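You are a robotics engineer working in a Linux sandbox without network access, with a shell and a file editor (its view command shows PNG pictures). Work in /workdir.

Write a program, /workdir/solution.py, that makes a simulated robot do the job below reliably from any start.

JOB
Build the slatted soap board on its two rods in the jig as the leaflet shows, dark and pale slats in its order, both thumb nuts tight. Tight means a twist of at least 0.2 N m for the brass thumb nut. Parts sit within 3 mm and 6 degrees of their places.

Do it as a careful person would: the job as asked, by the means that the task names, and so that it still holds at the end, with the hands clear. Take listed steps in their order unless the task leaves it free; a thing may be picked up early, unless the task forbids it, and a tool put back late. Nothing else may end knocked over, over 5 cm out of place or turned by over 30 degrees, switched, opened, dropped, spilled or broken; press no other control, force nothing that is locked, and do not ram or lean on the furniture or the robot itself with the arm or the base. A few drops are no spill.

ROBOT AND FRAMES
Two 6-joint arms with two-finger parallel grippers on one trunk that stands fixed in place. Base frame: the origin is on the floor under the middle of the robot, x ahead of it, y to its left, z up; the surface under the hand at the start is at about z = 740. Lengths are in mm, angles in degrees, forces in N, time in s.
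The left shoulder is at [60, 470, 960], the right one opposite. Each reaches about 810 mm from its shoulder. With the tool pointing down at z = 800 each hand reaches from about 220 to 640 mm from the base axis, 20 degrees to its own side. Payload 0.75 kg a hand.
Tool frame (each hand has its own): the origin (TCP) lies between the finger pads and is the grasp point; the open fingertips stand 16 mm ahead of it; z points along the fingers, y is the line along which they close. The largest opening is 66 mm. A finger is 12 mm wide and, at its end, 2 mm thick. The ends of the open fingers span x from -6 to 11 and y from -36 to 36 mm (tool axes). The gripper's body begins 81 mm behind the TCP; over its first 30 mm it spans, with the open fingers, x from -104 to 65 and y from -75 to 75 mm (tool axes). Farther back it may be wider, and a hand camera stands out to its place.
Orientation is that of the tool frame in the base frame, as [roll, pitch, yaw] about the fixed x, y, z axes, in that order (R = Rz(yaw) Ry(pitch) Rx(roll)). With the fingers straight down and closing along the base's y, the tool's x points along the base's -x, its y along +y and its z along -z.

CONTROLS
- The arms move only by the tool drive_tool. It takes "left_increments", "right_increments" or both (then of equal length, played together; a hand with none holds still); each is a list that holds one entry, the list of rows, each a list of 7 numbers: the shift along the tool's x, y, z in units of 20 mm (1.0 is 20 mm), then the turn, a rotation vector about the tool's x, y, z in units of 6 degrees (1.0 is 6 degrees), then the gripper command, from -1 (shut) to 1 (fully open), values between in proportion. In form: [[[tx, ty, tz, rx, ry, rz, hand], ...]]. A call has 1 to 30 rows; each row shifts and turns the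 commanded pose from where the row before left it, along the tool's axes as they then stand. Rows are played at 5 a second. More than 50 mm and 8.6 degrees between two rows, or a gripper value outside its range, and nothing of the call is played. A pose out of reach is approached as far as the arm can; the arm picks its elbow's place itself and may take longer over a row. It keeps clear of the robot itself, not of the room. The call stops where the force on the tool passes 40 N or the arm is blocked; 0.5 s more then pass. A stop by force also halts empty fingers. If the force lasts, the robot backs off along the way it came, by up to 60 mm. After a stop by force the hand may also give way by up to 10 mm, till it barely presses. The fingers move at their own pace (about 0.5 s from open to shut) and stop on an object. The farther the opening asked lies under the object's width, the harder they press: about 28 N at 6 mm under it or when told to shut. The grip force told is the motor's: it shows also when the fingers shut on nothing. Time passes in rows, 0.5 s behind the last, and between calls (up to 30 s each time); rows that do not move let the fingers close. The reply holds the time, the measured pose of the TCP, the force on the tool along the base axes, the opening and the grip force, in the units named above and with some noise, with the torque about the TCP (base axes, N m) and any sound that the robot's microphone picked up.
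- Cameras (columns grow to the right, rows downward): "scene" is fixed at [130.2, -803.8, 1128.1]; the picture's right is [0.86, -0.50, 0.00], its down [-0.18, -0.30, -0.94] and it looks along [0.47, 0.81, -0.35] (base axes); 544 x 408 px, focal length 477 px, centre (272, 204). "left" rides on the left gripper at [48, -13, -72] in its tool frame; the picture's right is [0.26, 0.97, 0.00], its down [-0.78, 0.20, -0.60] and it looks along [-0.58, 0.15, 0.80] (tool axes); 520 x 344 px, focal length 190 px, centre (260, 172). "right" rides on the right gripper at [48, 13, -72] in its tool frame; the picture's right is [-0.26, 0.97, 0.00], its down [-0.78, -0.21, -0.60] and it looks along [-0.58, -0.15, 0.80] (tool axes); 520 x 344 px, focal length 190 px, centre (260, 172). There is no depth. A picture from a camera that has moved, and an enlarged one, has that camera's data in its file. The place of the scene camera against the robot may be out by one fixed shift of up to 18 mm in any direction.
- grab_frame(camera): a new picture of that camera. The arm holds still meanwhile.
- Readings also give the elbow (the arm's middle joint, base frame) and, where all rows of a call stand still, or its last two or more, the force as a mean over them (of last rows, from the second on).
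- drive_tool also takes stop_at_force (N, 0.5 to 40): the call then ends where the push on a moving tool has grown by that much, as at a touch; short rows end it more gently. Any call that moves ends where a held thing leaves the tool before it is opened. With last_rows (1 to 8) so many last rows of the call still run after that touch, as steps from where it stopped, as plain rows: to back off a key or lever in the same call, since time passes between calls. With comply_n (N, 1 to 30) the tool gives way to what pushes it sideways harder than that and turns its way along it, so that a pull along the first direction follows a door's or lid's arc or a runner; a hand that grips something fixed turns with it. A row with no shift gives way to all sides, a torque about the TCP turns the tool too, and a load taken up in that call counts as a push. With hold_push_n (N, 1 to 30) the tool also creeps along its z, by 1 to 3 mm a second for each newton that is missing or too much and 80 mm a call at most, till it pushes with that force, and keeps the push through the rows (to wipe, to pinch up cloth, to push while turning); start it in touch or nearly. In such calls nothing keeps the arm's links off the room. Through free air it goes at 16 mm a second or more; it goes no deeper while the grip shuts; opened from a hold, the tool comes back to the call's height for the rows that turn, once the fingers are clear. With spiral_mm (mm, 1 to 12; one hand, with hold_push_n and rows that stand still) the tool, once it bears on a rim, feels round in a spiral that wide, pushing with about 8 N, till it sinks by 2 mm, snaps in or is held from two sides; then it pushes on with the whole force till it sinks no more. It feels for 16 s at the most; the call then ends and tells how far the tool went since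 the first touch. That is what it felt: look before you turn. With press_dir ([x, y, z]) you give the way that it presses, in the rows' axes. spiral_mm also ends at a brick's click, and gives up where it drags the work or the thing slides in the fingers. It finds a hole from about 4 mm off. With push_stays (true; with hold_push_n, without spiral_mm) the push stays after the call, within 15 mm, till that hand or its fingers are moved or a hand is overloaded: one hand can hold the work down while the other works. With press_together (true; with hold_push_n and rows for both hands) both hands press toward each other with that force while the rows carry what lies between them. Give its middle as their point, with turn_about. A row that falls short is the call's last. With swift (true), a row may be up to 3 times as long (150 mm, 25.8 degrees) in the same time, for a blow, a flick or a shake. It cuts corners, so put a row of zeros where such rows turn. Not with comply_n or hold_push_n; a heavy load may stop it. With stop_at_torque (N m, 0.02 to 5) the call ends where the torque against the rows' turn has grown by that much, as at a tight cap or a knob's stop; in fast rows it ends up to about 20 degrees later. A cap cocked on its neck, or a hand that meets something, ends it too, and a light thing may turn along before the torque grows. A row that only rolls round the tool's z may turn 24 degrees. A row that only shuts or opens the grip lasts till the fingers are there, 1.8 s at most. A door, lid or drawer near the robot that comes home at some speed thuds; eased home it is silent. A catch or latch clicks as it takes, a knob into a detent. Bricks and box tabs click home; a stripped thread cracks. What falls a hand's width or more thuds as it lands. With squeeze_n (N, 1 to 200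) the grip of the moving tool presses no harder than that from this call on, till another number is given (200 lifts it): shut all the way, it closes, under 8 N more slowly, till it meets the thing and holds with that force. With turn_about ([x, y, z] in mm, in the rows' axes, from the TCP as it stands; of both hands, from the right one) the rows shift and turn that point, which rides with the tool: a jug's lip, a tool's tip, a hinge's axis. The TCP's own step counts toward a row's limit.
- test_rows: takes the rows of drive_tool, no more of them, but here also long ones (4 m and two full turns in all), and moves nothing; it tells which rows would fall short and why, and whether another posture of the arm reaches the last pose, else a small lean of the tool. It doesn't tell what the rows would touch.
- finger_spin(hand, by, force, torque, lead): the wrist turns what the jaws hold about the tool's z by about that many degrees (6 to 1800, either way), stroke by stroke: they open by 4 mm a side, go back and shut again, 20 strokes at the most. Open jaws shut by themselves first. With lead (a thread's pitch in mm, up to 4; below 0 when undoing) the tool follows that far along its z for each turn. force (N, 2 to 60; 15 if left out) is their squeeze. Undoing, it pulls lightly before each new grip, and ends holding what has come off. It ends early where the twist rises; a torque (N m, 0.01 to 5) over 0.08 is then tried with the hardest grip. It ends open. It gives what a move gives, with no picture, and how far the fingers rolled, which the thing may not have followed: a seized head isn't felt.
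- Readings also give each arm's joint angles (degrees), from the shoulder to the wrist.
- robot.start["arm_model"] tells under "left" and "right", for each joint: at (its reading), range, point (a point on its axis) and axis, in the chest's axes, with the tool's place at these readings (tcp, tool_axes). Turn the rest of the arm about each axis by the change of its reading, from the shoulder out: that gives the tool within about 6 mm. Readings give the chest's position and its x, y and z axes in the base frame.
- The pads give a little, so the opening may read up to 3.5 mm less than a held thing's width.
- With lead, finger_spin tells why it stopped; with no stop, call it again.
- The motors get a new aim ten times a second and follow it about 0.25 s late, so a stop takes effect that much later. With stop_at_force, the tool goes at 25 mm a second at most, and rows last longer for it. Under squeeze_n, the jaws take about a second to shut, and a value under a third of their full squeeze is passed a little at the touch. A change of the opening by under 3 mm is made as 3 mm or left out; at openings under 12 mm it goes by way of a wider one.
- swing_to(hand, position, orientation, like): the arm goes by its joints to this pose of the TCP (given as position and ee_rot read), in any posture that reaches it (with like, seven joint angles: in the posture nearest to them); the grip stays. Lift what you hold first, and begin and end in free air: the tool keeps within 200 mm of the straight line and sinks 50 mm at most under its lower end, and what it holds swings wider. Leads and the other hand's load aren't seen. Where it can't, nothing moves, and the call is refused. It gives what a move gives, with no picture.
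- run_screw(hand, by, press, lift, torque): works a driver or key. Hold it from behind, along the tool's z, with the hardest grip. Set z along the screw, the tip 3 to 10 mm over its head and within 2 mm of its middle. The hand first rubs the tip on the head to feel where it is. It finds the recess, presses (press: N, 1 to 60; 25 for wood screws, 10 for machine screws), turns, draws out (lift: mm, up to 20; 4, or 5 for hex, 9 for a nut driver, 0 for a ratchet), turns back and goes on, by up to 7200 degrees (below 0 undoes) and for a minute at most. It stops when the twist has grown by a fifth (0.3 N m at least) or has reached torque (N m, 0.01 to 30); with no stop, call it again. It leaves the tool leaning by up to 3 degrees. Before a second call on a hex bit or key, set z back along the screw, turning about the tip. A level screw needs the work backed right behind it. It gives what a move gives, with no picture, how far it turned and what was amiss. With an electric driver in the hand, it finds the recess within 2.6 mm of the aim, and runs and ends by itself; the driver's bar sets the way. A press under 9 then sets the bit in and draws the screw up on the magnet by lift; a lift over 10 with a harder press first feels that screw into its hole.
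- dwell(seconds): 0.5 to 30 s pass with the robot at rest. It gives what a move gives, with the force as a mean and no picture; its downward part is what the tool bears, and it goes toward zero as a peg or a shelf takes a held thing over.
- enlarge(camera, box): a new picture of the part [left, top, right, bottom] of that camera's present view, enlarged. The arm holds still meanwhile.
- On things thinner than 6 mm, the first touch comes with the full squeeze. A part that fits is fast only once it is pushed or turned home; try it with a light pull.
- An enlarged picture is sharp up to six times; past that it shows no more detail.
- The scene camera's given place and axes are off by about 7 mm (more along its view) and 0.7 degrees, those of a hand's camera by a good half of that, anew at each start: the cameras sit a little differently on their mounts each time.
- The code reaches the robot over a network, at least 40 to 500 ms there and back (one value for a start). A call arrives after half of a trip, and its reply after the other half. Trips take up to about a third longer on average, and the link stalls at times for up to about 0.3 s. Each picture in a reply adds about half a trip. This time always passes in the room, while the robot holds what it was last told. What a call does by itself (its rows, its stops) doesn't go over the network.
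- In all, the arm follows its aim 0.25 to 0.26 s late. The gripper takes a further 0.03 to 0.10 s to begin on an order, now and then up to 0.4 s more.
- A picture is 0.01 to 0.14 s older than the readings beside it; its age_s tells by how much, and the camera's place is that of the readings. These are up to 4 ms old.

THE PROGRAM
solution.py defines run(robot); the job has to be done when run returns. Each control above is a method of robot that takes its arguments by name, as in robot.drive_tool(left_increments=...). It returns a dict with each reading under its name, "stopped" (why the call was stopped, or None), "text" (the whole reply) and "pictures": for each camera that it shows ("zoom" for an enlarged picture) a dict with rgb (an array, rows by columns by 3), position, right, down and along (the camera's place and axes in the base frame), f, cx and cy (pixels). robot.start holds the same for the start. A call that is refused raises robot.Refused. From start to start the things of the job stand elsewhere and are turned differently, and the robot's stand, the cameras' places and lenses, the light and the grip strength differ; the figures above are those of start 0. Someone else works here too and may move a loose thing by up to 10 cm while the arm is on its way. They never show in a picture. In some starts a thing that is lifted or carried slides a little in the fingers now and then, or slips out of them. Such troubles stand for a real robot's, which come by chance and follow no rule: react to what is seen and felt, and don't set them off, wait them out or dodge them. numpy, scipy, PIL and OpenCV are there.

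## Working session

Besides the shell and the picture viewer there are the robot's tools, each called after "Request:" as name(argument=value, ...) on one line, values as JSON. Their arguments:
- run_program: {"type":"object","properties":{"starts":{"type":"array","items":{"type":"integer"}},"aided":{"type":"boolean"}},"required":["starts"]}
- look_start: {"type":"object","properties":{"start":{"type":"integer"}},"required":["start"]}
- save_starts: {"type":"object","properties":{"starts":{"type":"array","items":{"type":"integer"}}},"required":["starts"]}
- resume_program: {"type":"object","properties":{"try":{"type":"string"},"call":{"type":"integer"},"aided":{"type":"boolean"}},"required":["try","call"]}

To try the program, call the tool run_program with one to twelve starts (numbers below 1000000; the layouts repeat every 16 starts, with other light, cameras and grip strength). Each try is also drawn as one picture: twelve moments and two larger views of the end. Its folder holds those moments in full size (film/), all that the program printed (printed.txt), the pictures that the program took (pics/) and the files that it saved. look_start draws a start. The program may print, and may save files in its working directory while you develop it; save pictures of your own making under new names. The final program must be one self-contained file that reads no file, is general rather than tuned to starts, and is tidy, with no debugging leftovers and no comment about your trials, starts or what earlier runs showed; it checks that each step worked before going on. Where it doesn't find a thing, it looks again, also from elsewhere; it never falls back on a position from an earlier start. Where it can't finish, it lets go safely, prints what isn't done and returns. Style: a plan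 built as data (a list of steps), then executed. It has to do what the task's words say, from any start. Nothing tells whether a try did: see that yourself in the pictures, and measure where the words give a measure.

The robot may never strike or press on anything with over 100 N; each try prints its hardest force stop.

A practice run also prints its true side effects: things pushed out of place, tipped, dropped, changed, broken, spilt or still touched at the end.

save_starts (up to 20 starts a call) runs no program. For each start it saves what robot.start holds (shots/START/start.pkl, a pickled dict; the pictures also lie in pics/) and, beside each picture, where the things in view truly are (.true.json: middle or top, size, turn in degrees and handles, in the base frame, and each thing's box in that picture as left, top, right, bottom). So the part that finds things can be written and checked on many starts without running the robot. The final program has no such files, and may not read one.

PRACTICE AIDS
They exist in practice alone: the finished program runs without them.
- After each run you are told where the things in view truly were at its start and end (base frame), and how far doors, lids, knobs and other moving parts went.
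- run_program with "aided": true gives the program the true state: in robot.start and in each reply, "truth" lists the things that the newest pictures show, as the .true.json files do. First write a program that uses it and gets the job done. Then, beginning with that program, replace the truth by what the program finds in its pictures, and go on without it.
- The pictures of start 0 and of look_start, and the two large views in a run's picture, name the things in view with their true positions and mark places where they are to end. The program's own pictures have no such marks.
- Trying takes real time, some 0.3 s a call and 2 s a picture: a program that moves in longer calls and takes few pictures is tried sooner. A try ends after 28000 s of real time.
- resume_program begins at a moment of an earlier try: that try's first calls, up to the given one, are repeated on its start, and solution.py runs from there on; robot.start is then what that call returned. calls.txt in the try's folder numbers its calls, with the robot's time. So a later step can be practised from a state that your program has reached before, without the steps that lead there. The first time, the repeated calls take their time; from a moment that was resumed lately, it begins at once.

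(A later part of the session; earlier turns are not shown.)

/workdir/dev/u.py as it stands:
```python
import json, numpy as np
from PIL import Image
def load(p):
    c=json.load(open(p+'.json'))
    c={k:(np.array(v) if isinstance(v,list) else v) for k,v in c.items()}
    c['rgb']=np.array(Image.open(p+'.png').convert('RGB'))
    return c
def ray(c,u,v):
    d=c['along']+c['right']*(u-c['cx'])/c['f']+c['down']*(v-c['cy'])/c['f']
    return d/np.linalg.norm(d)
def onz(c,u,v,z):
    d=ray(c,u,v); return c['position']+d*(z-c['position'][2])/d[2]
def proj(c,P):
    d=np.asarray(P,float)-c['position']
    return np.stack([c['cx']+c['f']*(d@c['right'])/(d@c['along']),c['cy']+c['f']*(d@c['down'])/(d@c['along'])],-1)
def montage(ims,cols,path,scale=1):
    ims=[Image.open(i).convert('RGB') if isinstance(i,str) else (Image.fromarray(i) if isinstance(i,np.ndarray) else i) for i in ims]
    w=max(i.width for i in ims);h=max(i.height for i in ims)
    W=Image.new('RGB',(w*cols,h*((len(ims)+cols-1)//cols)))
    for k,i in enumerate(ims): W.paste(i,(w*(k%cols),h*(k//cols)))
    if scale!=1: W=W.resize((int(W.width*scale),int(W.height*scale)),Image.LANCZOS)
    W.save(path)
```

Request:
run_program(starts=[4001,4006,4000,4010])

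```text
start 4001: the program ran to its end; ended at 1484 s after 801 calls; force stops 0; side effects: none; picture: runs/030_start4001/film.png
truly, at the start (base frame, mm): slat spacer middle [431.0, -138.0, 753.0], turned 19.0 degrees; slat spacer middle [401.0, -352.0, 753.0], turned 76.0 degrees; pale ash slat middle [485.0, 200.0, 757.0], turned 179.0 degrees; slat spacer middle [574.0, -438.0, 753.0], turned 25.0 degrees; slat spacer middle [590.0, -73.0, 753.0], turned 46.0 degrees; dark teak slat middle [448.0, 85.0, 757.0], turned 0.0 degrees; slat spacer middle [324.0, -113.0, 753.0], turned -175.0 degrees; slat spacer middle [301.0, -270.0, 753.0], turned 130.0 degrees; dark teak slat middle [448.0, 301.0, 757.0], turned 0.0 degrees; slat spacer middle [518.0, -107.0, 753.0], turned -10.0 degrees; slat spacer middle [532.0, -431.0, 753.0], turned 95.0 degrees; pale ash slat middle [448.0, 247.0, 757.0], turned 0.0 degrees; slat spacer middle [301.0, -202.0, 753.0], turned -87.0 degrees; slat spacer middle [451.0, -309.0, 753.0], turned -159.0 degrees; dark teak slat middle [448.0, 139.0, 757.0], turned 0.0 degrees; steel hanging handle middle [358.0, -100.0, 763.0], turned -90.0 degrees
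truly, at the end (base frame, mm): pale ash slat middle [478.0, -101.0, 785.0], turned 90.0 degrees; slat spacer middle [478.0, -195.0, 882.0], turned 24.0 degrees; dark teak slat middle [478.0, -101.0, 813.0], turned -90.0 degrees; slat spacer middle [478.0, -195.0, 855.0], turned -65.0 degrees; dark teak slat middle [479.0, -100.0, 896.0], turned -90.0 degrees; pale ash slat middle [478.0, -100.0, 869.0], turned -90.0 degrees; dark teak slat middle [478.0, -100.0, 841.0], turned -90.0 degrees; steel hanging handle middle [479.0, -100.0, 921.0], turned -90.0 degrees; brass thumb nut middle [478.0, -5.0, 916.0], turned -14.0 degrees; brass thumb nut middle [478.0, -195.0, 916.0], turned -2.0 degrees; blue guest towel middle [649.0, -702.0, 762.0], its own corners [[725.0, -799.0, 743.0], [629.0, -736.0, 743.0], [516.0, -739.0, 774.0], [706.0, -554.0, 747.0]], 30% lying open; lavender guest soap middle [717.0, 280.0, 759.0], turned -86.0 degrees; bamboo drain grid middle [750.0, 378.0, 759.0], turned -2.0 degrees; slat jig board middle [448.0, -70.0, 751.0], turned -90.0 degrees
A thumb nut has taken a twist of about 0.46 N m.
A thumb nut has taken a twist of about 0.47 N m.
A thumb nut has taken a twist of about 0.30 N m.
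The soap board is built and both thumb nuts are tight.

start 4006: the program ran to its end; ended at 1526 s after 931 calls; force stops 0; side effects: none; picture: runs/030_start4006/film.png
truly, at the start (base frame, mm): slat spacer middle [504.0, -247.0, 753.0], turned -162.0 degrees; slat spacer middle [706.0, -269.0, 753.0], turned -6.0 degrees; pale ash slat middle [548.0, 243.0, 757.0], turned 0.0 degrees; slat spacer middle [649.0, -404.0, 753.0], turned 151.0 degrees; slat spacer middle [679.0, -153.0, 753.0], turned 37.0 degrees; dark teak slat middle [548.0, 135.0, 757.0], turned 0.0 degrees; slat spacer middle [716.0, -401.0, 749.0], turned 47.0 degrees; slat spacer middle [651.0, -321.0, 753.0], turned -120.0 degrees; dark teak slat middle [548.0, 351.0, 757.0], turned 0.0 degrees; slat spacer middle [630.0, -128.0, 753.0], turned 113.0 degrees; slat spacer middle [542.0, -317.0, 753.0], turned 115.0 degrees; pale ash slat middle [548.0, 297.0, 757.0], turned 0.0 degrees; slat spacer middle [613.0, -336.0, 753.0], turned -17.0 degrees; slat spacer middle [657.0, -234.0, 753.0], turned -58.0 degrees; dark teak slat middle [548.0, 189.0, 757.0], turned 0.0 degrees; steel hanging handle middle [458.0, -50.0, 763.0], turned -90.0 degrees
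truly, at the end (base frame, mm): pale ash slat middle [577.0, -49.0, 785.0], turned -90.0 degrees; dark teak slat middle [578.0, -49.0, 813.0], turned -90.0 degrees; dark teak slat middle [578.0, -49.0, 897.0], turned -90.0 degrees; pale ash slat middle [578.0, -49.0, 869.0], turned -90.0 degrees; dark teak slat middle [578.0, -50.0, 841.0], turned -90.0 degrees; steel hanging handle middle [578.0, -49.0, 921.0], turned -90.0 degrees; brass thumb nut middle [578.0, -145.0, 916.0], turned 149.0 degrees; brass thumb nut middle [578.0, 45.0, 916.0], turned 5.0 degrees; lavender guest soap middle [817.0, 330.0, 759.0], turned -86.0 degrees; blue guest towel middle [748.0, -652.0, 762.0], its own corners [[824.0, -750.0, 743.0], [729.0, -687.0, 743.0], [616.0, -689.0, 774.0], [806.0, -505.0, 747.0]], 30% lying open; bamboo drain grid middle [850.0, 428.0, 759.0], turned -2.0 degrees; slat jig board middle [548.0, -20.0, 751.0], turned -90.0 degrees; lavender guest soap middle [883.0, 330.0, 759.0], turned -93.0 degrees; teak rod rail middle [578.0, -50.0, 831.0], turned -90.0 degrees
put a spacer on the right rod at 799 mm: the spacer is not where it was
put a spacer on the left rod at 799 mm: the spacer lies otherwise
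A thumb nut has taken a twist of about 0.30 N m.
A thumb nut has taken a twist of about 0.29 N m.
A thumb nut has taken a twist of about 0.23 N m.
The soap board is built and both thumb nuts are tight.

start 4000: the program ran to its end; ended at 1616 s after 889 calls; force stops 0; side effects: none; picture: runs/030_start4000/film.png
truly, at the start (base frame, mm): slat spacer middle [566.0, -183.0, 753.0], turned -103.0 degrees; slat spacer middle [631.0, -432.0, 753.0], turned -103.0 degrees; pale ash slat middle [498.0, 193.0, 757.0], turned 0.0 degrees; slat spacer middle [414.0, -408.0, 753.0], turned 113.0 degrees; slat spacer middle [647.0, -240.0, 753.0], turned -4.0 degrees; dark teak slat middle [498.0, 85.0, 757.0], turned 0.0 degrees; slat spacer middle [329.0, -202.0, 749.0], turned 120.0 degrees; slat spacer middle [651.0, -345.0, 753.0], turned 11.0 degrees; dark teak slat middle [571.0, 348.0, 749.0], turned 1.0 degrees; slat spacer middle [501.0, -290.0, 753.0], turned -94.0 degrees; slat spacer middle [540.0, -399.0, 753.0], turned -97.0 degrees; pale ash slat middle [498.0, 247.0, 757.0], turned 0.0 degrees; slat spacer middle [577.0, -373.0, 753.0], turned 122.0 degrees; slat spacer middle [628.0, -128.0, 753.0], turned -8.0 degrees; dark teak slat middle [498.0, 139.0, 757.0], turned 0.0 degrees; steel hanging handle middle [421.0, -127.0, 763.0], turned 114.0 degrees
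truly, at the end (base frame, mm): pale ash slat middle [528.0, -100.0, 785.0], turned -90.0 degrees; dark teak slat middle [528.0, -100.0, 813.0], turned -90.0 degrees; dark teak slat middle [529.0, -99.0, 896.0], turned -90.0 degrees; pale ash slat middle [528.0, -100.0, 869.0], turned -90.0 degrees; dark teak slat middle [528.0, -100.0, 841.0], turned -90.0 degrees; steel hanging handle middle [529.0, -99.0, 921.0], turned -90.0 degrees; brass thumb nut middle [528.0, -195.0, 916.0], turned -17.0 degrees; brass thumb nut middle [528.0, -5.0, 916.0], turned -76.0 degrees; lavender guest soap middle [767.0, 280.0, 759.0], turned -86.0 degrees; blue guest towel middle [699.0, -702.0, 762.0], its own corners [[775.0, -799.0, 743.0], [679.0, -736.0, 743.0], [566.0, -739.0, 774.0], [756.0, -554.0, 747.0]], 30% lying open; bamboo drain grid middle [800.0, 378.0, 759.0], turned -2.0 degrees; slat jig board middle [498.0, -70.0, 751.0], turned -90.0 degrees; lavender guest soap middle [833.0, 280.0, 759.0], turned -93.0 degrees; teak rod rail middle [528.0, -100.0, 831.0], turned -90.0 degrees
move aside what the stack would shut in: the spacer is not where it was
put a handle on both rods at 906 mm: the handle does not go on both rods
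A thumb nut has taken a twist of about 0.37 N m.
A thumb nut has taken a twist of about 0.30 N m.
A thumb nut has taken a twist of about 0.41 N m.
The soap board is built and both thumb nuts are tight.

start 4010: the program ran to its end; ended at 1564 s after 775 calls; force stops 0; side effects: none; picture: runs/030_start4010/film.png
truly, at the start (base frame, mm): slat spacer middle [523.0, 4.0, 753.0], turned -65.0 degrees; slat spacer middle [304.0, -182.0, 753.0], turned 32.0 degrees; pale ash slat middle [448.0, 293.0, 757.0], turned 0.0 degrees; slat spacer middle [621.0, -216.0, 749.0], turned 80.0 degrees; slat spacer middle [481.0, -155.0, 753.0], turned -171.0 degrees; dark teak slat middle [448.0, 185.0, 757.0], turned 0.0 degrees; slat spacer middle [541.0, 88.0, 753.0], turned 56.0 degrees; slat spacer middle [618.0, -286.0, 748.0], turned -132.0 degrees; dark teak slat middle [448.0, 401.0, 757.0], turned 0.0 degrees; slat spacer middle [536.0, -90.0, 753.0], turned 0.0 degrees; slat spacer middle [329.0, -232.0, 753.0], turned 54.0 degrees; pale ash slat middle [448.0, 347.0, 757.0], turned 0.0 degrees; slat spacer middle [555.0, -269.0, 753.0], turned -134.0 degrees; slat spacer middle [439.0, 26.0, 753.0], turned -103.0 degrees; dark teak slat middle [448.0, 239.0, 757.0], turned 0.0 degrees; steel hanging handle middle [358.0, 0.0, 763.0], turned -90.0 degrees
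truly, at the end (base frame, mm): pale ash slat middle [478.0, 0.0, 785.0], turned -90.0 degrees; dark teak slat middle [478.0, 0.0, 813.0], turned -90.0 degrees; dark teak slat middle [479.0, 0.0, 897.0], turned 90.0 degrees; pale ash slat middle [479.0, 0.0, 869.0], turned 90.0 degrees; dark teak slat middle [478.0, 0.0, 841.0], turned -90.0 degrees; steel hanging handle middle [478.0, 0.0, 921.0], turned -90.0 degrees; brass thumb nut middle [653.0, -417.0, 753.0], turned -90.0 degrees; brass thumb nut middle [478.0, -96.0, 916.0], turned 3.0 degrees; blue guest towel middle [648.0, -602.0, 762.0], its own corners [[724.0, -700.0, 743.0], [629.0, -637.0, 743.0], [516.0, -639.0, 774.0], [705.0, -455.0, 747.0]], 30% lying open; lavender guest soap middle [717.0, 380.0, 759.0], turned -86.0 degrees; bamboo drain grid middle [750.0, 478.0, 759.0], turned -2.0 degrees
put a spacer on the right rod at 883 mm: the spacer lies otherwise
A thumb nut has taken a twist of about 0.30 N m.
put a thumb nut on the left rod: an arm was stopped: stopped in row 5 (right hand): the held thing left the tool; the commanded pose is now the measured one
put a thumb nut on the left rod: the nut lies otherwise
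put a thumb nut on the left rod: the nut lies otherwise
put a thumb nut on the left rod: the nut is not where it was
put a thumb nut on the left rod: the nut is not where it was
put a thumb nut on the left rod: no nut is to be had
put a thumb nut on the left rod: the nut is not where it was
put a thumb nut on the left rod: the nut lies otherwise
put a thumb nut on the left rod: the nut is not where it was
put a thumb nut on the left rod: the nut is not where it was
Not done: put a thumb nut on the left rod; turn the thumb nut on the left rod tight; make sure that the first thumb nut has stayed tight
```

```bash
cd /workdir/runs/030_start4010; cat printed.txt; wc -l calls.txt; ls pics | grep png | sort -n | tail -70 | tr '\n' ' '; ls film
```

```text
put a spacer on the right rod at 883 mm: the spacer lies otherwise
A thumb nut has taken a twist of about 0.30 N m.
put a thumb nut on the left rod: an arm was stopped: stopped in row 5 (right hand): the held thing left the tool; the commanded pose is now the measured one
put a thumb nut on the left rod: the nut lies otherwise
put a thumb nut on the left rod: the nut lies otherwise
put a thumb nut on the left rod: the nut is not where it was
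put a thumb nut on the left rod: the nut is not where it was
put a thumb nut on the left rod: no nut is to be had
put a thumb nut on the left rod: the nut is not where it was
put a thumb nut on the left rod: the nut lies otherwise
put a thumb nut on the left rod: the nut is not where it was
put a thumb nut on the left rod: the nut is not where it was
Not done: put a thumb nut on the left rod; turn the thumb nut on the left rod tight; make sure that the first thumb nut has stayed tight
775 calls.txt
693_left.png 695_left.png 697_left.png 699_right.png 701_right.png 703_right.png 706_right.png 708_right.png 710_right.png 713_right.png 714_zoom.png 716_right.png 717_zoom.png 719_right.png 720_zoom.png 722_left.png 724_left.png 726_left.png 728_right.png 730_right.png 732_right.png 734_right.png 737_right.png 739_right.png 743_right.png 744_zoom.png 746_left.png 748_left.png 750_left.png 754_right.png 756_right.png 758_right.png 760_right.png 762_right.png 764_right.png 766_left.png 768_left.png 770_left.png 772_right.png 774_right.png 777_right.png 779_right.png 781_right.png 783_right.png 786_right.png 787_zoom.png 789_left.png 791_left.png 793_left.png 797_right.png 799_right.png 801_right.png 803_right.png 805_right.png 807_right.png 810_right.png 811_zoom.png 813_right.png 814_zoom.png 816_left.png 818_left.png 820_left.png 822_right.png 824_right.png 826_right.png 828_right.png 830_right.png 832_right.png 836_right.png 837_zoom.png 00_0s.png
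01_62s.png
02_105s.png
03_169s.png
04_236s.png
05_371s.png
06_517s.png
07_756s.png
08_888s.png
09_1101s.png
10_1286s.png
11_1564s.png
```

View /workdir/runs/030_start4010/film.png

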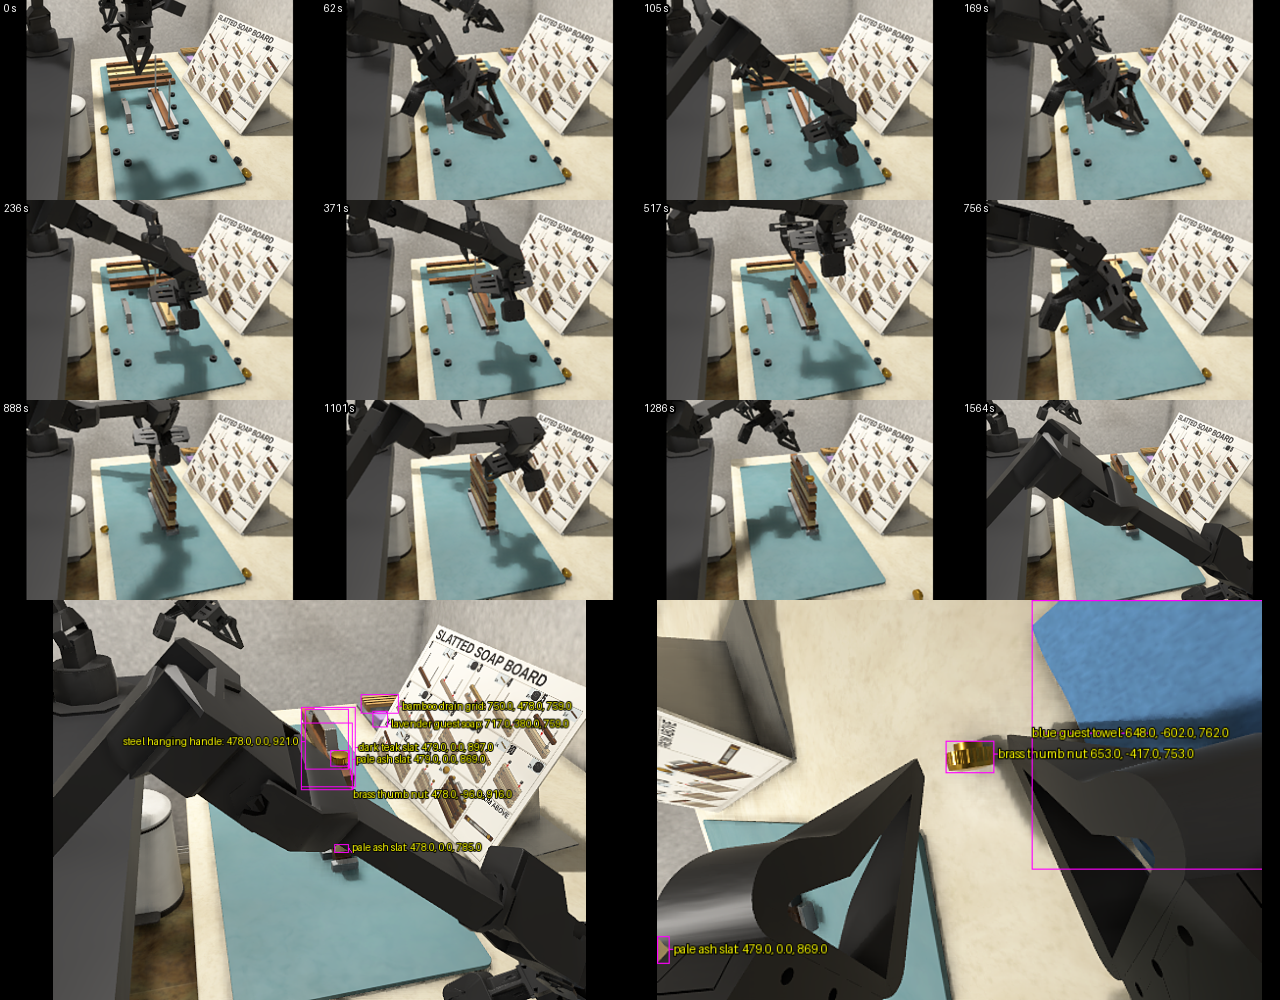

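```bash
cd /workdir/runs/030_start4010; ls pics | grep png | sort -n | tail -90 | head -24 | tr '\n' ' '; awk '$2>1180 && $2<1300' calls.txt | tr '\n' ';'; cd /workdir/dev; python3 - <<'E'
import u,glob,os
fs=sorted(glob.glob('/workdir/runs/030_start4010/pics/*.png'),key=lambda f:int(os.path.basename(f).split('_')[0]))
from PIL import Image,ImageDraw
sel=[f for f in fs if 680<=int(os.path.basename(f).split('_')[0])<=692 or int(os.path.basename(f).split('_')[0]) in (708,710,713,714,716,717,719,720,743,744)]
ims=[]
for f in sel[-12:]:
    im=Image.open(f).convert('RGB').resize((520,344)); ImageDraw.Draw(im).text((4,4),os.path.basename(f),fill=(255,0,0)); ims.append(im)
u.montage(ims,3,'/workdir/dev/m.png')
E
```

```text
541_right.png 542_zoom.png 543_zoom.png 547_right.png 548_zoom.png 549_left.png 550_zoom.png 555_right.png 556_zoom.png 563_right.png 564_zoom.png 567_zoom.png 571_right.png 572_zoom.png 574_right.png 575_zoom.png 674_right.png 675_zoom.png 682_right.png 683_zoom.png 693_left.png 695_left.png 697_left.png 699_right.png 589 1182.0 s drive_tool;590 1185.8 s drive_tool;591 1188.5 s drive_tool;592 1192.2 s drive_tool;593 1195.0 s drive_tool;594 1198.7 s drive_tool;595 1199.8 s drive_tool;596 1201.0 s drive_tool;597 1202.2 s drive_tool;598 1203.3 s drive_tool;599 1204.4 s drive_tool;600 1205.5 s drive_tool;601 1206.8 s drive_tool;602 1207.9 s drive_tool;603 1209.0 s drive_tool;604 1212.8 s drive_tool;605 1213.9 s drive_tool;606 1215.0 s drive_tool;607 1216.2 s drive_tool;608 1217.4 s drive_tool;609 1218.5 s drive_tool;610 1219.8 s drive_tool;611 1221.1 s drive_tool;612 1222.3 s drive_tool;613 1223.5 s drive_tool;614 1225.1 s drive_tool;615 1227.2 s drive_tool;616 1227.7 s grab_frame;617 1228.3 s enlarge;618 1233.0 s drive_tool;619 1234.5 s swing_to;620 1237.7 s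 drive_tool;621 1240.7 s drive_tool;622 1242.2 s swing_to;623 1247.4 s drive_tool;624 1247.8 s grab_frame;625 1248.8 s enlarge;626 1251.3 s drive_tool;627 1253.3 s drive_tool;628 1255.0 s drive_tool;629 1256.6 s drive_tool;630 1259.1 s drive_tool;631 1260.3 s swing_to;632 1261.6 s drive_tool;633 1263.7 s drive_tool;634 1265.9 s drive_tool;635 1266.3 s grab_frame;636 1269.1 s drive_tool;637 1269.5 s grab_frame;638 1272.5 s drive_tool;639 1272.9 s grab_frame;640 1276.2 s drive_tool;641 1276.6 s grab_frame;642 1279.4 s drive_tool;643 1279.9 s grab_frame;644 1282.9 s drive_tool;645 1283.3 s grab_frame;646 1286.3 s drive_tool;647 1286.7 s grab_frame;648 1292.1 s drive_tool;649 1292.6 s grab_frame;650 1295.6 s drive_tool;651 1296.0 s grab_frame;
```

View /workdir/dev/m.png

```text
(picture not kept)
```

```bash
cd /workdir; cat src/70_plans*; sed -n 1,75p src/10_base*
```

```text
# ---------------------------------------------------------------------------------------------
# Planning how a part is taken and where it goes

HOVER, ENTRY = 30.0, 7.0        # heights over a lying part and over the tip of a rod
CANT = 12.0                     # sideways lean of a hand that has to keep off a rod
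NUT_RISES = (3.0, 4.5, 2.0)     # by which turning fingers keep higher, off the handle; one after the other
FINGER_GAP = {"spacer": 1.3, "nut": 3.5, "slat": 2.0, "handle": 21.0}   # over the part's underside


def symmetries(kind, step=15, flips=True):
    """Turns that leave a part looking the same."""
    turns = spin(2, np.arange(0, 360, step if kind in ROUND else 180))
    if kind == "spacer" and flips:
        turns = np.concatenate([turns, spin(0, 180) @ turns])
    return pose(rotation=turns)


def grasp_styles(kind, rises=(0, 2.5), outs=(0,)):
    """Poses of the tool in a part's frame, and how much each of them is disliked.

    A round part may be taken higher up, and farther out than its middle.
    """
    if kind in ROUND:
        tilt, rise, out = combinations(range(-78, 79, 4), rises, outs)
        along = 4.4 * np.sin(np.radians(tilt)) + out * np.sign(tilt)
        cost = np.minimum(((tilt - 38) / 14) ** 2, 1.5 + np.abs(np.abs(tilt) - 38) / 15) + rise + out / 3
    elif kind == "slat":
        tilt, along = combinations(range(-56, 57, 4), (-116, -108, -100, -50, 0))
        rise, cost = 0.0, ((tilt - 36) / 25) ** 2 + np.abs(along + 108) / 25
    else:
        tilt, along = combinations(range(-56, 57, 4), (-18, 0, 18))
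        rise, cost = 0.0, ((tilt - 32) / 25) ** 2 + np.abs(along - np.sign(tilt) * 6) / 40
    height = UNDERSIDE[kind] + FINGER_GAP[kind] + rise + 4.75 * np.abs(np.sin(np.radians(tilt)))
    return pose(np.column_stack([along, 0 * along, height]), leaning(0, tilt)) @ pose(-PINCH), cost


def drawn_back(tool, distance=HOVER):
    """Tool poses raised as steeply as they can be without going along the line of the grip."""
    across = tool[..., :3, 1]
    return shifted(tool, distance * unit(Z - across[..., 2:] * across))


def stroke_courses(seat, strokes):
    """Rows of a nut's poses along one stroke, clockwise from above; long strokes cost less."""
    heading, stroke = combinations(range(0, 360, 10), strokes)
    turns = spin(2, heading[:, None] + stroke[:, None] * np.linspace(0.5, -0.5, 7))
    return seat @ pose(rotation=turns), 240 / stroke - 240 / max(strokes)


def threading_courses(kind, seat):
    """Rows of a part's poses from over the rods to where it is let go; low ones cost less."""
    entry = ROD_TOP + ENTRY - seat[2, 3] - UNDERSIDE[kind]
    if kind == "nut":
        return stroke_courses(shifted(seat, (entry - ENTRY) * Z), (45, 30))
    turned = seat @ symmetries(kind, 10, flips=False)
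    drops = [drop for drop in (2, 15, 30, 45, 60) if drop < max(entry - 30, 3)]
    return (np.concatenate([pose(np.linspace(entry, drop, 3)[:, None] * Z) @ turned[:, None]
                            for drop in drops]), np.repeat(drops, len(turned)) / 20)


def resting_courses(kind, spot):
    """Rows of poses that put a part down on the mat; a round one or a slat may lean, for it falls flat."""
    if kind in ROUND:
        heading, lean = combinations(range(0, 360, 15), range(-40, 41, 10))
    else:
        heading, lean = combinations((0, 180), (0, -42, 42) if kind == "slat" else [0])
    rise = (HALF_WIDTH[kind] * np.abs(np.sin(np.radians(lean)))
            + UNDERSIDE[kind] * (1 - np.cos(np.radians(lean))) + 2)
    low = shifted(spot @ pose(rotation=spin(2, heading) @ spin(int(kind in ROUND), lean)), rise[:, None] * Z)
    return np.stack([shifted(low, HOVER * Z), low], 1), (lean / 25) ** 2


@dataclass
class Move:
    """How an arm takes a part, and the poses through which it leads the part at the end."""
    arm: Arm
    part: Part
    taken: np.ndarray               # the part's frame, turned by one of its symmetries
    style: np.ndarray               # the tool in that frame
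    opening: float
    approach: np.ndarray            # the arm's posture over the part
    course: np.ndarray
    arrival: np.ndarray             # the arm's posture at the start of the course
    cost: float
    trim: float = 0.0               # by which the hand has to aim higher to start a stroke at its height

    @property
    def handy(self):
        """Whether the hand's camera looks down on a round part, as it does on the others."""
        return self.part.kind not in ROUND or 0.33 < self.style[0, 2] < 0.83


def rough_effort(arm, tools):
    """Effort of rows of tool poses with the better of the wrist's two bends, uncalibrated."""
    tools = arm.calibration.jig() @ tools
    return np.minimum(*(effort(backward(arm.hand, tools, way * np.ones(6), True)) for way in (1, -1)))


def hand_gaps(hand, tools, opening, boxes):
    """Least distance from the boxes of the bare hand in each pose."""
    spheres = hand_spheres(hand, opening)
    return distances(carry(tools, spheres[:, :3]), spheres[:, 3], boxes)


def reachable_grasps(arm, frames, styles, style_costs):
    """Grasps from above that an arm reaches: frames, styles, costs and the tool there and at two heights."""
    tools = frames[:, None] @ styles
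    tools = np.stack([tools, drawn_back(tools), drawn_back(tools, 90)], 2)
    costs = rough_effort(arm, tools[:, :, [1, 0, 2]]) + style_costs + 2 * np.abs(tools[:, :, 0, 2, 1])
    k, j = np.nonzero(np.isfinite(costs) & (tools[:, :, 0, 2, 2] < 0))
    return frames[k], styles[j], costs[k, j], tools[k, j]


def grasp_gaps(hand, tools, opening, boxes, beside, above):
    """Which grasps have so much air beside the part and above it, and how much they have there."""
    clear, gaps = np.arange(len(tools)), np.zeros((len(tools), 3))
    for stage, needed in enumerate((beside, above, above)):
        gaps[clear, stage] = hand_gaps(hand, tools[clear, stage], opening, boxes)
        clear = clear[gaps[clear, stage] > needed]
    return clear, gaps[clear, 0], gaps[clear, 1:].min(1)


def roomy_grasps(cell, arm, part):
    """Feasible grasps of a part, each as its turned frame, the tool in that, a cost and an opening."""
    styles, costs = grasp_styles(part.kind)
    if part.edgewise:
        styles = np.concatenate([pose(rotation=spin(0, roll)) @ shifted(styles, 7 * Z) for roll in (-90, 90)])
        costs = np.tile(costs, 2)
    frames, styles, costs, tools = reachable_grasps(arm, part.frame @ symmetries(part.kind), styles, costs)
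    boxes = cell.obstacles(arm, [part], alone=True)
    wide, _, _ = grasp_gaps(arm.hand, tools, part.width + 14, boxes, 0.5, 12)
    rest = np.setdiff1d(np.arange(len(tools)), wide)
    narrow, beside, _ = grasp_gaps(arm.hand, tools[rest], part.width + 8, boxes, 0.5, 4)
    return ([(frames[n], styles[n], costs[n], part.width + 14) for n in wide]
            + [(frames[n], styles[n], costs[n] + 5 - min(gap, 4), part.width + 8)
               for n, gap in zip(rest[narrow], beside)])


def cramped_grasps(cell, arm, part, cant):
    """Finer and tighter grasps of a round part; canted fingers tip it up on its rim as they shut."""
    lift = part.width / 2 * abs(np.sin(np.radians(cant))) + 0.5 * bool(cant)
    frames, styles, costs, tools = reachable_grasps(
        arm, part.frame @ symmetries(part.kind, 5) @ pose(lift * Z, spin(0, cant)),
        *grasp_styles(part.kind, (0,) if cant else (2.5, 4), (0, 2)))
    table, mat, *boxes = cell.obstacles(arm, [part], alone=True)
    boxes += [table, (shifted(mat[0], -2.5 * bool(cant) * Z), mat[1])]
    clear, beside, above = grasp_gaps(arm.hand, tools, part.width + 8, boxes, -0.5, 2)
    costs = costs[clear] + 2 * bool(cant) + 10 - np.minimum(beside, 4) - np.minimum(above, 10) / 2
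    return [(frames[n], styles[n], cost, part.width + 8) for n, cost in zip(clear, costs)]


def grasp_options(cell, part):
    """The grasps of each arm; for a round part that is shut in, cramped ones too.

    Those that are like one that has failed cost more.
    """
    options = {arm: roomy_grasps(cell, arm, part) for arm in cell.arms.values()}
    if part.kind in ROUND and sum(map(len, options.values())) < 20:
        flat = abs(part.frame[2, 2]) > 0.98 and mat_border(part.centre)[0] < 0
        for arm, cant in product(options, (0, -CANT, CANT) if flat else [0]):
            options[arm] += cramped_grasps(cell, arm, part, cant)
    for hand, way in cell.failed_grasps(part):
        options[cell.arms[hand]] = [
            (frame, style, cost + 2 * (angle_between((frame @ style)[:3, 2], way) < 25), opening)
            for frame, style, cost, opening in options[cell.arms[hand]]]
    return options


def plan_move(cell, arm, part, options, courses, course_costs):
    """The best way for an arm to take a part and lead it along one of the courses, or None."""
    boxes, ends, best = cell.obstacles(arm, [part], alone=True), {}, None
    styles = {style.tobytes(): style for _, style, *_ in options}
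    leaving = {key: rough_effort(arm, courses @ style) + course_costs for key, style in styles.items()}
    for frame, style, cost, opening in sorted(
            options, key=lambda option: option[2] + leaving[option[1].tobytes()].min()):
        key, tool = style.tobytes(), frame @ style
        if not cost + leaving[key].min() < (best.cost - 0.3 if best else np.inf):
            break
        if key not in ends:
            ends[key] = cell.choose(arm, courses @ style, course_costs, part.width + 8, boxes, 1.5)
        if ends[key] and (best is None or cost + leaving[key][ends[key][0]] < best.cost):
            start = cell.choose(arm, np.array([[drawn_back(tool), tool]]), [0.0], opening, boxes, -0.6)
            if start:
                course, arrival = ends[key]
                best = Move(arm, part, frame, style, opening, start[1], courses[course], arrival,
                            cost + leaving[key][course])
    return best


def best_move(cell, part, options, courses):
    """The better of the two arms' ways to lead a part along one of the courses, or None."""
    moves = [plan_move(cell, arm, part, options[arm], *courses) for arm in options]
    return min(filter(None, moves), key=lambda move: move.cost, default=None)


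def plan_threading(cell, part, seat):
    """A way to take a part straight to its seat, or None."""
    if part.edgewise:
        return None
    return best_move(cell, part, grasp_options(cell, part), threading_courses(part.kind, seat))


def plan_strokes(cell, nut, seat):
    """The arm, the grasp and the longest stroke for turning a nut that is on its rod.

    After a setback the fingers come at another height and, if they can, from another way.
    """
    failed = cell.failed_grasps(nut)
    courses, costs = stroke_courses(seat, (130, 110, 95, 80, 70, 60, 50, 40, 30))
    styles, style_costs = grasp_styles("nut")
    usable = (style_costs < 2.2) & (styles[:, 0, 2] > 0)
    styles = shifted(styles[usable], NUT_RISES[len(failed) % len(NUT_RISES)] * Z)
    costs = (costs[:, None] + style_costs[usable] / 2).ravel()
    tools = (courses[:, None] @ styles[:, None]).reshape(-1, 7, 4, 4)
    tools = np.concatenate([drawn_back(tools[:, :1]), tools], 1)
    moves, opening = [], nut.width + 13
    for arm in cell.arms.values():
        own = costs + sum(angle_between(tools[:, 1, :3, 2], way) < 12 for hand, way in failed if hand == arm.hand)
        best = cell.choose(arm, tools, own, opening, cell.obstacles(arm, [nut], alone=True), 1.0)
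        if best:
            course, style = courses[best[0] // len(styles)], styles[best[0] % len(styles)]
            moves.append(Move(arm, nut, course[0], style, opening, best[1], course, best[1], own[best[0]]))
    if not moves:
        raise Trouble("no arm can turn the nut")
    return min(moves, key=lambda move: move.cost)


def pressing_tools(y, top, heading, tilt):
    """Poses in which shut fingertips touch the end of a slat from above."""
    height = top + 4.75 * np.abs(np.sin(np.radians(tilt)))
    points = np.stack(np.broadcast_arrays(0.0, np.sign(y) * (HOLE_AT + 19), height), -1)
    return pose(points, leaning(heading - 90 * np.sign(y), tilt)) @ pose(-PINCH)


def plan_pressing(cell, arm, seat_top):
    """How an arm can push its end of a slat down the rods.

    Returns its first posture, its tool's pose on the seated slat and how far it stays short of that.
    """
    heading, tilt, short = combinations(range(-90, 91, 15), range(12, 61, 8), range(0, 61, 15))
    seated = pressing_tools(ROD_Y[arm.hand], seat_top, heading, tilt)
    rises = np.linspace(ROD_TOP + 35 - seat_top, short, 4, axis=1)
    cost = (heading / 50) ** 2 + ((tilt - 36) / 14) ** 2 + short / 10
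    best = cell.choose(arm, pose(rises[..., None] * Z) @ seated[:, None], cost, 0.0,
                       cell.obstacles(arm, alone=True), 1.0)
    if best is None:
        raise Trouble(f"the {arm.hand} arm cannot press the slat down")
    return best[1], seated[best[0]], short[best[0]]


def free_spots(cell, part):
    """The part as it would lie at free places of the mat, the nearest to the robot's middle first."""
    headings = (0,) if part.kind in ROUND else range(0, 180, 30)
    x, y, heading = combinations(range(-160, 100, 25), range(-320, 390, 25), headings)
    frames = pose(np.column_stack([x, y, 0 * x + MAT_Z - UNDERSIDE[part.kind]]), spin(2, heading))
    spheres = part_spheres(part)
    points = carry(frames, spheres[:, :3])
    boxes = cell.jig_boxes() + [box for other in cell.loose if other is not part for box in other.boxes()]
    free = ((distances(points, spheres[:, 3], boxes) > 24)
            & np.all((points[..., :2] > MAT_LOW + 20) & (points[..., :2] < MAT_HIGH - 20), (1, 2)))
    middle = carry(inverse(cell.calibration.jig()), [380.0, 0.0, MAT_Z])
    spots = []
    for frame in sorted(frames[free], key=lambda frame: np.linalg.norm((frame[:3, 3] - middle) * [2, 1, 0])):
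        if all(np.linalg.norm(frame - spot.frame, axis=0) @ [80, 0, 0, 1] > 55 for spot in spots):
            spots.append(Part(part.kind, frame, part.shade))
    return spots


def plan_shift(cell, part, seat, stack=None):
    """A way to lay a part down where it is handy for its seat, or None.

    stack is what will be on the rods by the time that it is needed.
    """
    later = copy(cell)
    later.stack, later.loose = stack or cell.stack, [other for other in cell.loose if other is not part]
    options = grasp_options(cell, part)
    for spot in free_spots(cell, part)[:8]:
        move = best_move(cell, part, options, resting_courses(part.kind, spot.frame))
        onward = move and plan_threading(later, spot, seat)
        if onward and onward.handy:
            return move
    return None


def plan_laying(cell, arm):
    """A way to lay down what an arm holds, or None."""
    boxes = cell.obstacles(arm, alone=True)
    for spot in free_spots(cell, arm.load):
        courses, costs = resting_courses(spot.kind, spot.frame)
        best = cell.choose(arm, courses @ inverse(arm.grip), costs, spot.width + 8, boxes, 0.0)
        if best:
            return Move(arm, arm.load, arm.load.frame, inverse(arm.grip), arm.opening, arm.q,
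                        courses[best[0]], best[1], 0.0)
    return None
"""Builds the slatted soap board on the two rods of its jig.

Lengths are in mm and angles in degrees.  Poses are 4 x 4 matrices in the jig's frame: its origin
lies on the floor under the middle of the jig, x points away from the robot and y along the jig.
The arms are calibrated while they work, from the edges of the mat and the jig in every picture.
"""
from contextlib import suppress
from copy import copy
from dataclasses import dataclass
from itertools import chain, groupby, product, repeat

import cv2
import numpy as np
from scipy.spatial.transform import Rotation

# ---------------------------------------------------------------------------------------------
# Sizes of the workplace and the parts

TABLE_Z, MAT_Z, TABLE_FRONT = 740.0, 748.0, -230.0
MAT_LOW, MAT_HIGH = np.array([-190.0, -360.0]), np.array([130.0, 420.0])
RAIL = (28.0, 110.0)                    # half width and half length over both rails
STOP = (20.0, 130.3, 142.3)             # end stops: half width, inner and outer face
JIG_TOP = MAT_Z + 14.0
ROD_Y = {"right": -95.0, "left": 95.0}
ROD_RADIUS, ROD_TOP = 3.0, 915.0
SLAT = np.array([130.0, 12.0, 9.0])     # half sizes
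HOLE_AT, HOLE_RADIUS = 95.0, 3.85
ROUND = {"spacer": (10.0, 5.0), "nut": (13.0, 7.0)}      # radius and half height
NUT_FACE, NUT_COLLAR = 12.55, 4.0       # radius of a nut's flat top, height of its collar
PITCH = 1.0
HANDLE_HALF_WIDTH, HANDLE_THICK = 9.0, 3.0
HANDLE_LINE = np.array([[-107, 3], [-56, 3], [-40.5, 31], [40.5, 31], [56, 3], [107, 3]])
HALF_WIDTH = {"spacer": 10.0, "nut": 13.0, "slat": 12.0, "handle": 9.0}
UNDERSIDE = {"spacer": -5.0, "nut": -7.0, "slat": -9.0, "handle": 0.0}
HEIGHT = {"spacer": 10.0, "nut": 14.0, "slat": 18.0, "handle": 3.0}      # at the holes
PART_COUNT = {"slat": 5, "spacer": 10, "handle": 1, "nut": 2}
LEAFLET_FRONT = 158.0                   # it leans back from no nearer than this
CLUTTER = np.array([170.0, -280.0])     # the leaflet and the soaps stand beyond this corner
STAND_FRONT, STAND_TOP = 180.0, 835.0   # the robot's own stand, base frame
X, Y, Z = np.eye(3)
OTHER = {"left": "right", "right": "left"}


class Trouble(Exception):
    """A step went wrong and may be tried again."""


# ---------------------------------------------------------------------------------------------
# Geometry


def turn(vector):
    """Rotation matrix of a rotation vector."""
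    return cv2.Rodrigues(np.radians(np.asarray(vector, float)))[0]


def turn_of(matrix):
    """Rotation vector of a rotation matrix."""
    return Rotation.from_matrix(matrix).as_rotvec(degrees=True)


def spin(axis, angle):
    """Rotation matrices about the axis 0, 1 or 2, for one angle or an array of them."""
    angle = np.radians(angle)
    i, j = (axis + 1) % 3, (axis + 2) % 3
    out = np.zeros(np.shape(angle) + (3, 3))
    out[..., axis, axis] = 1
    out[..., i, i] = out[..., j, j] = np.cos(angle)
    out[..., j, i], out[..., i, j] = np.sin(angle), -np.sin(angle)
    return out


def pose(position=(0, 0, 0), rotation=np.eye(3)):
    position = np.asarray(position, float)
    out = np.zeros(np.broadcast_shapes(position.shape[:-1], rotation.shape[:-2]) + (4, 4))
```

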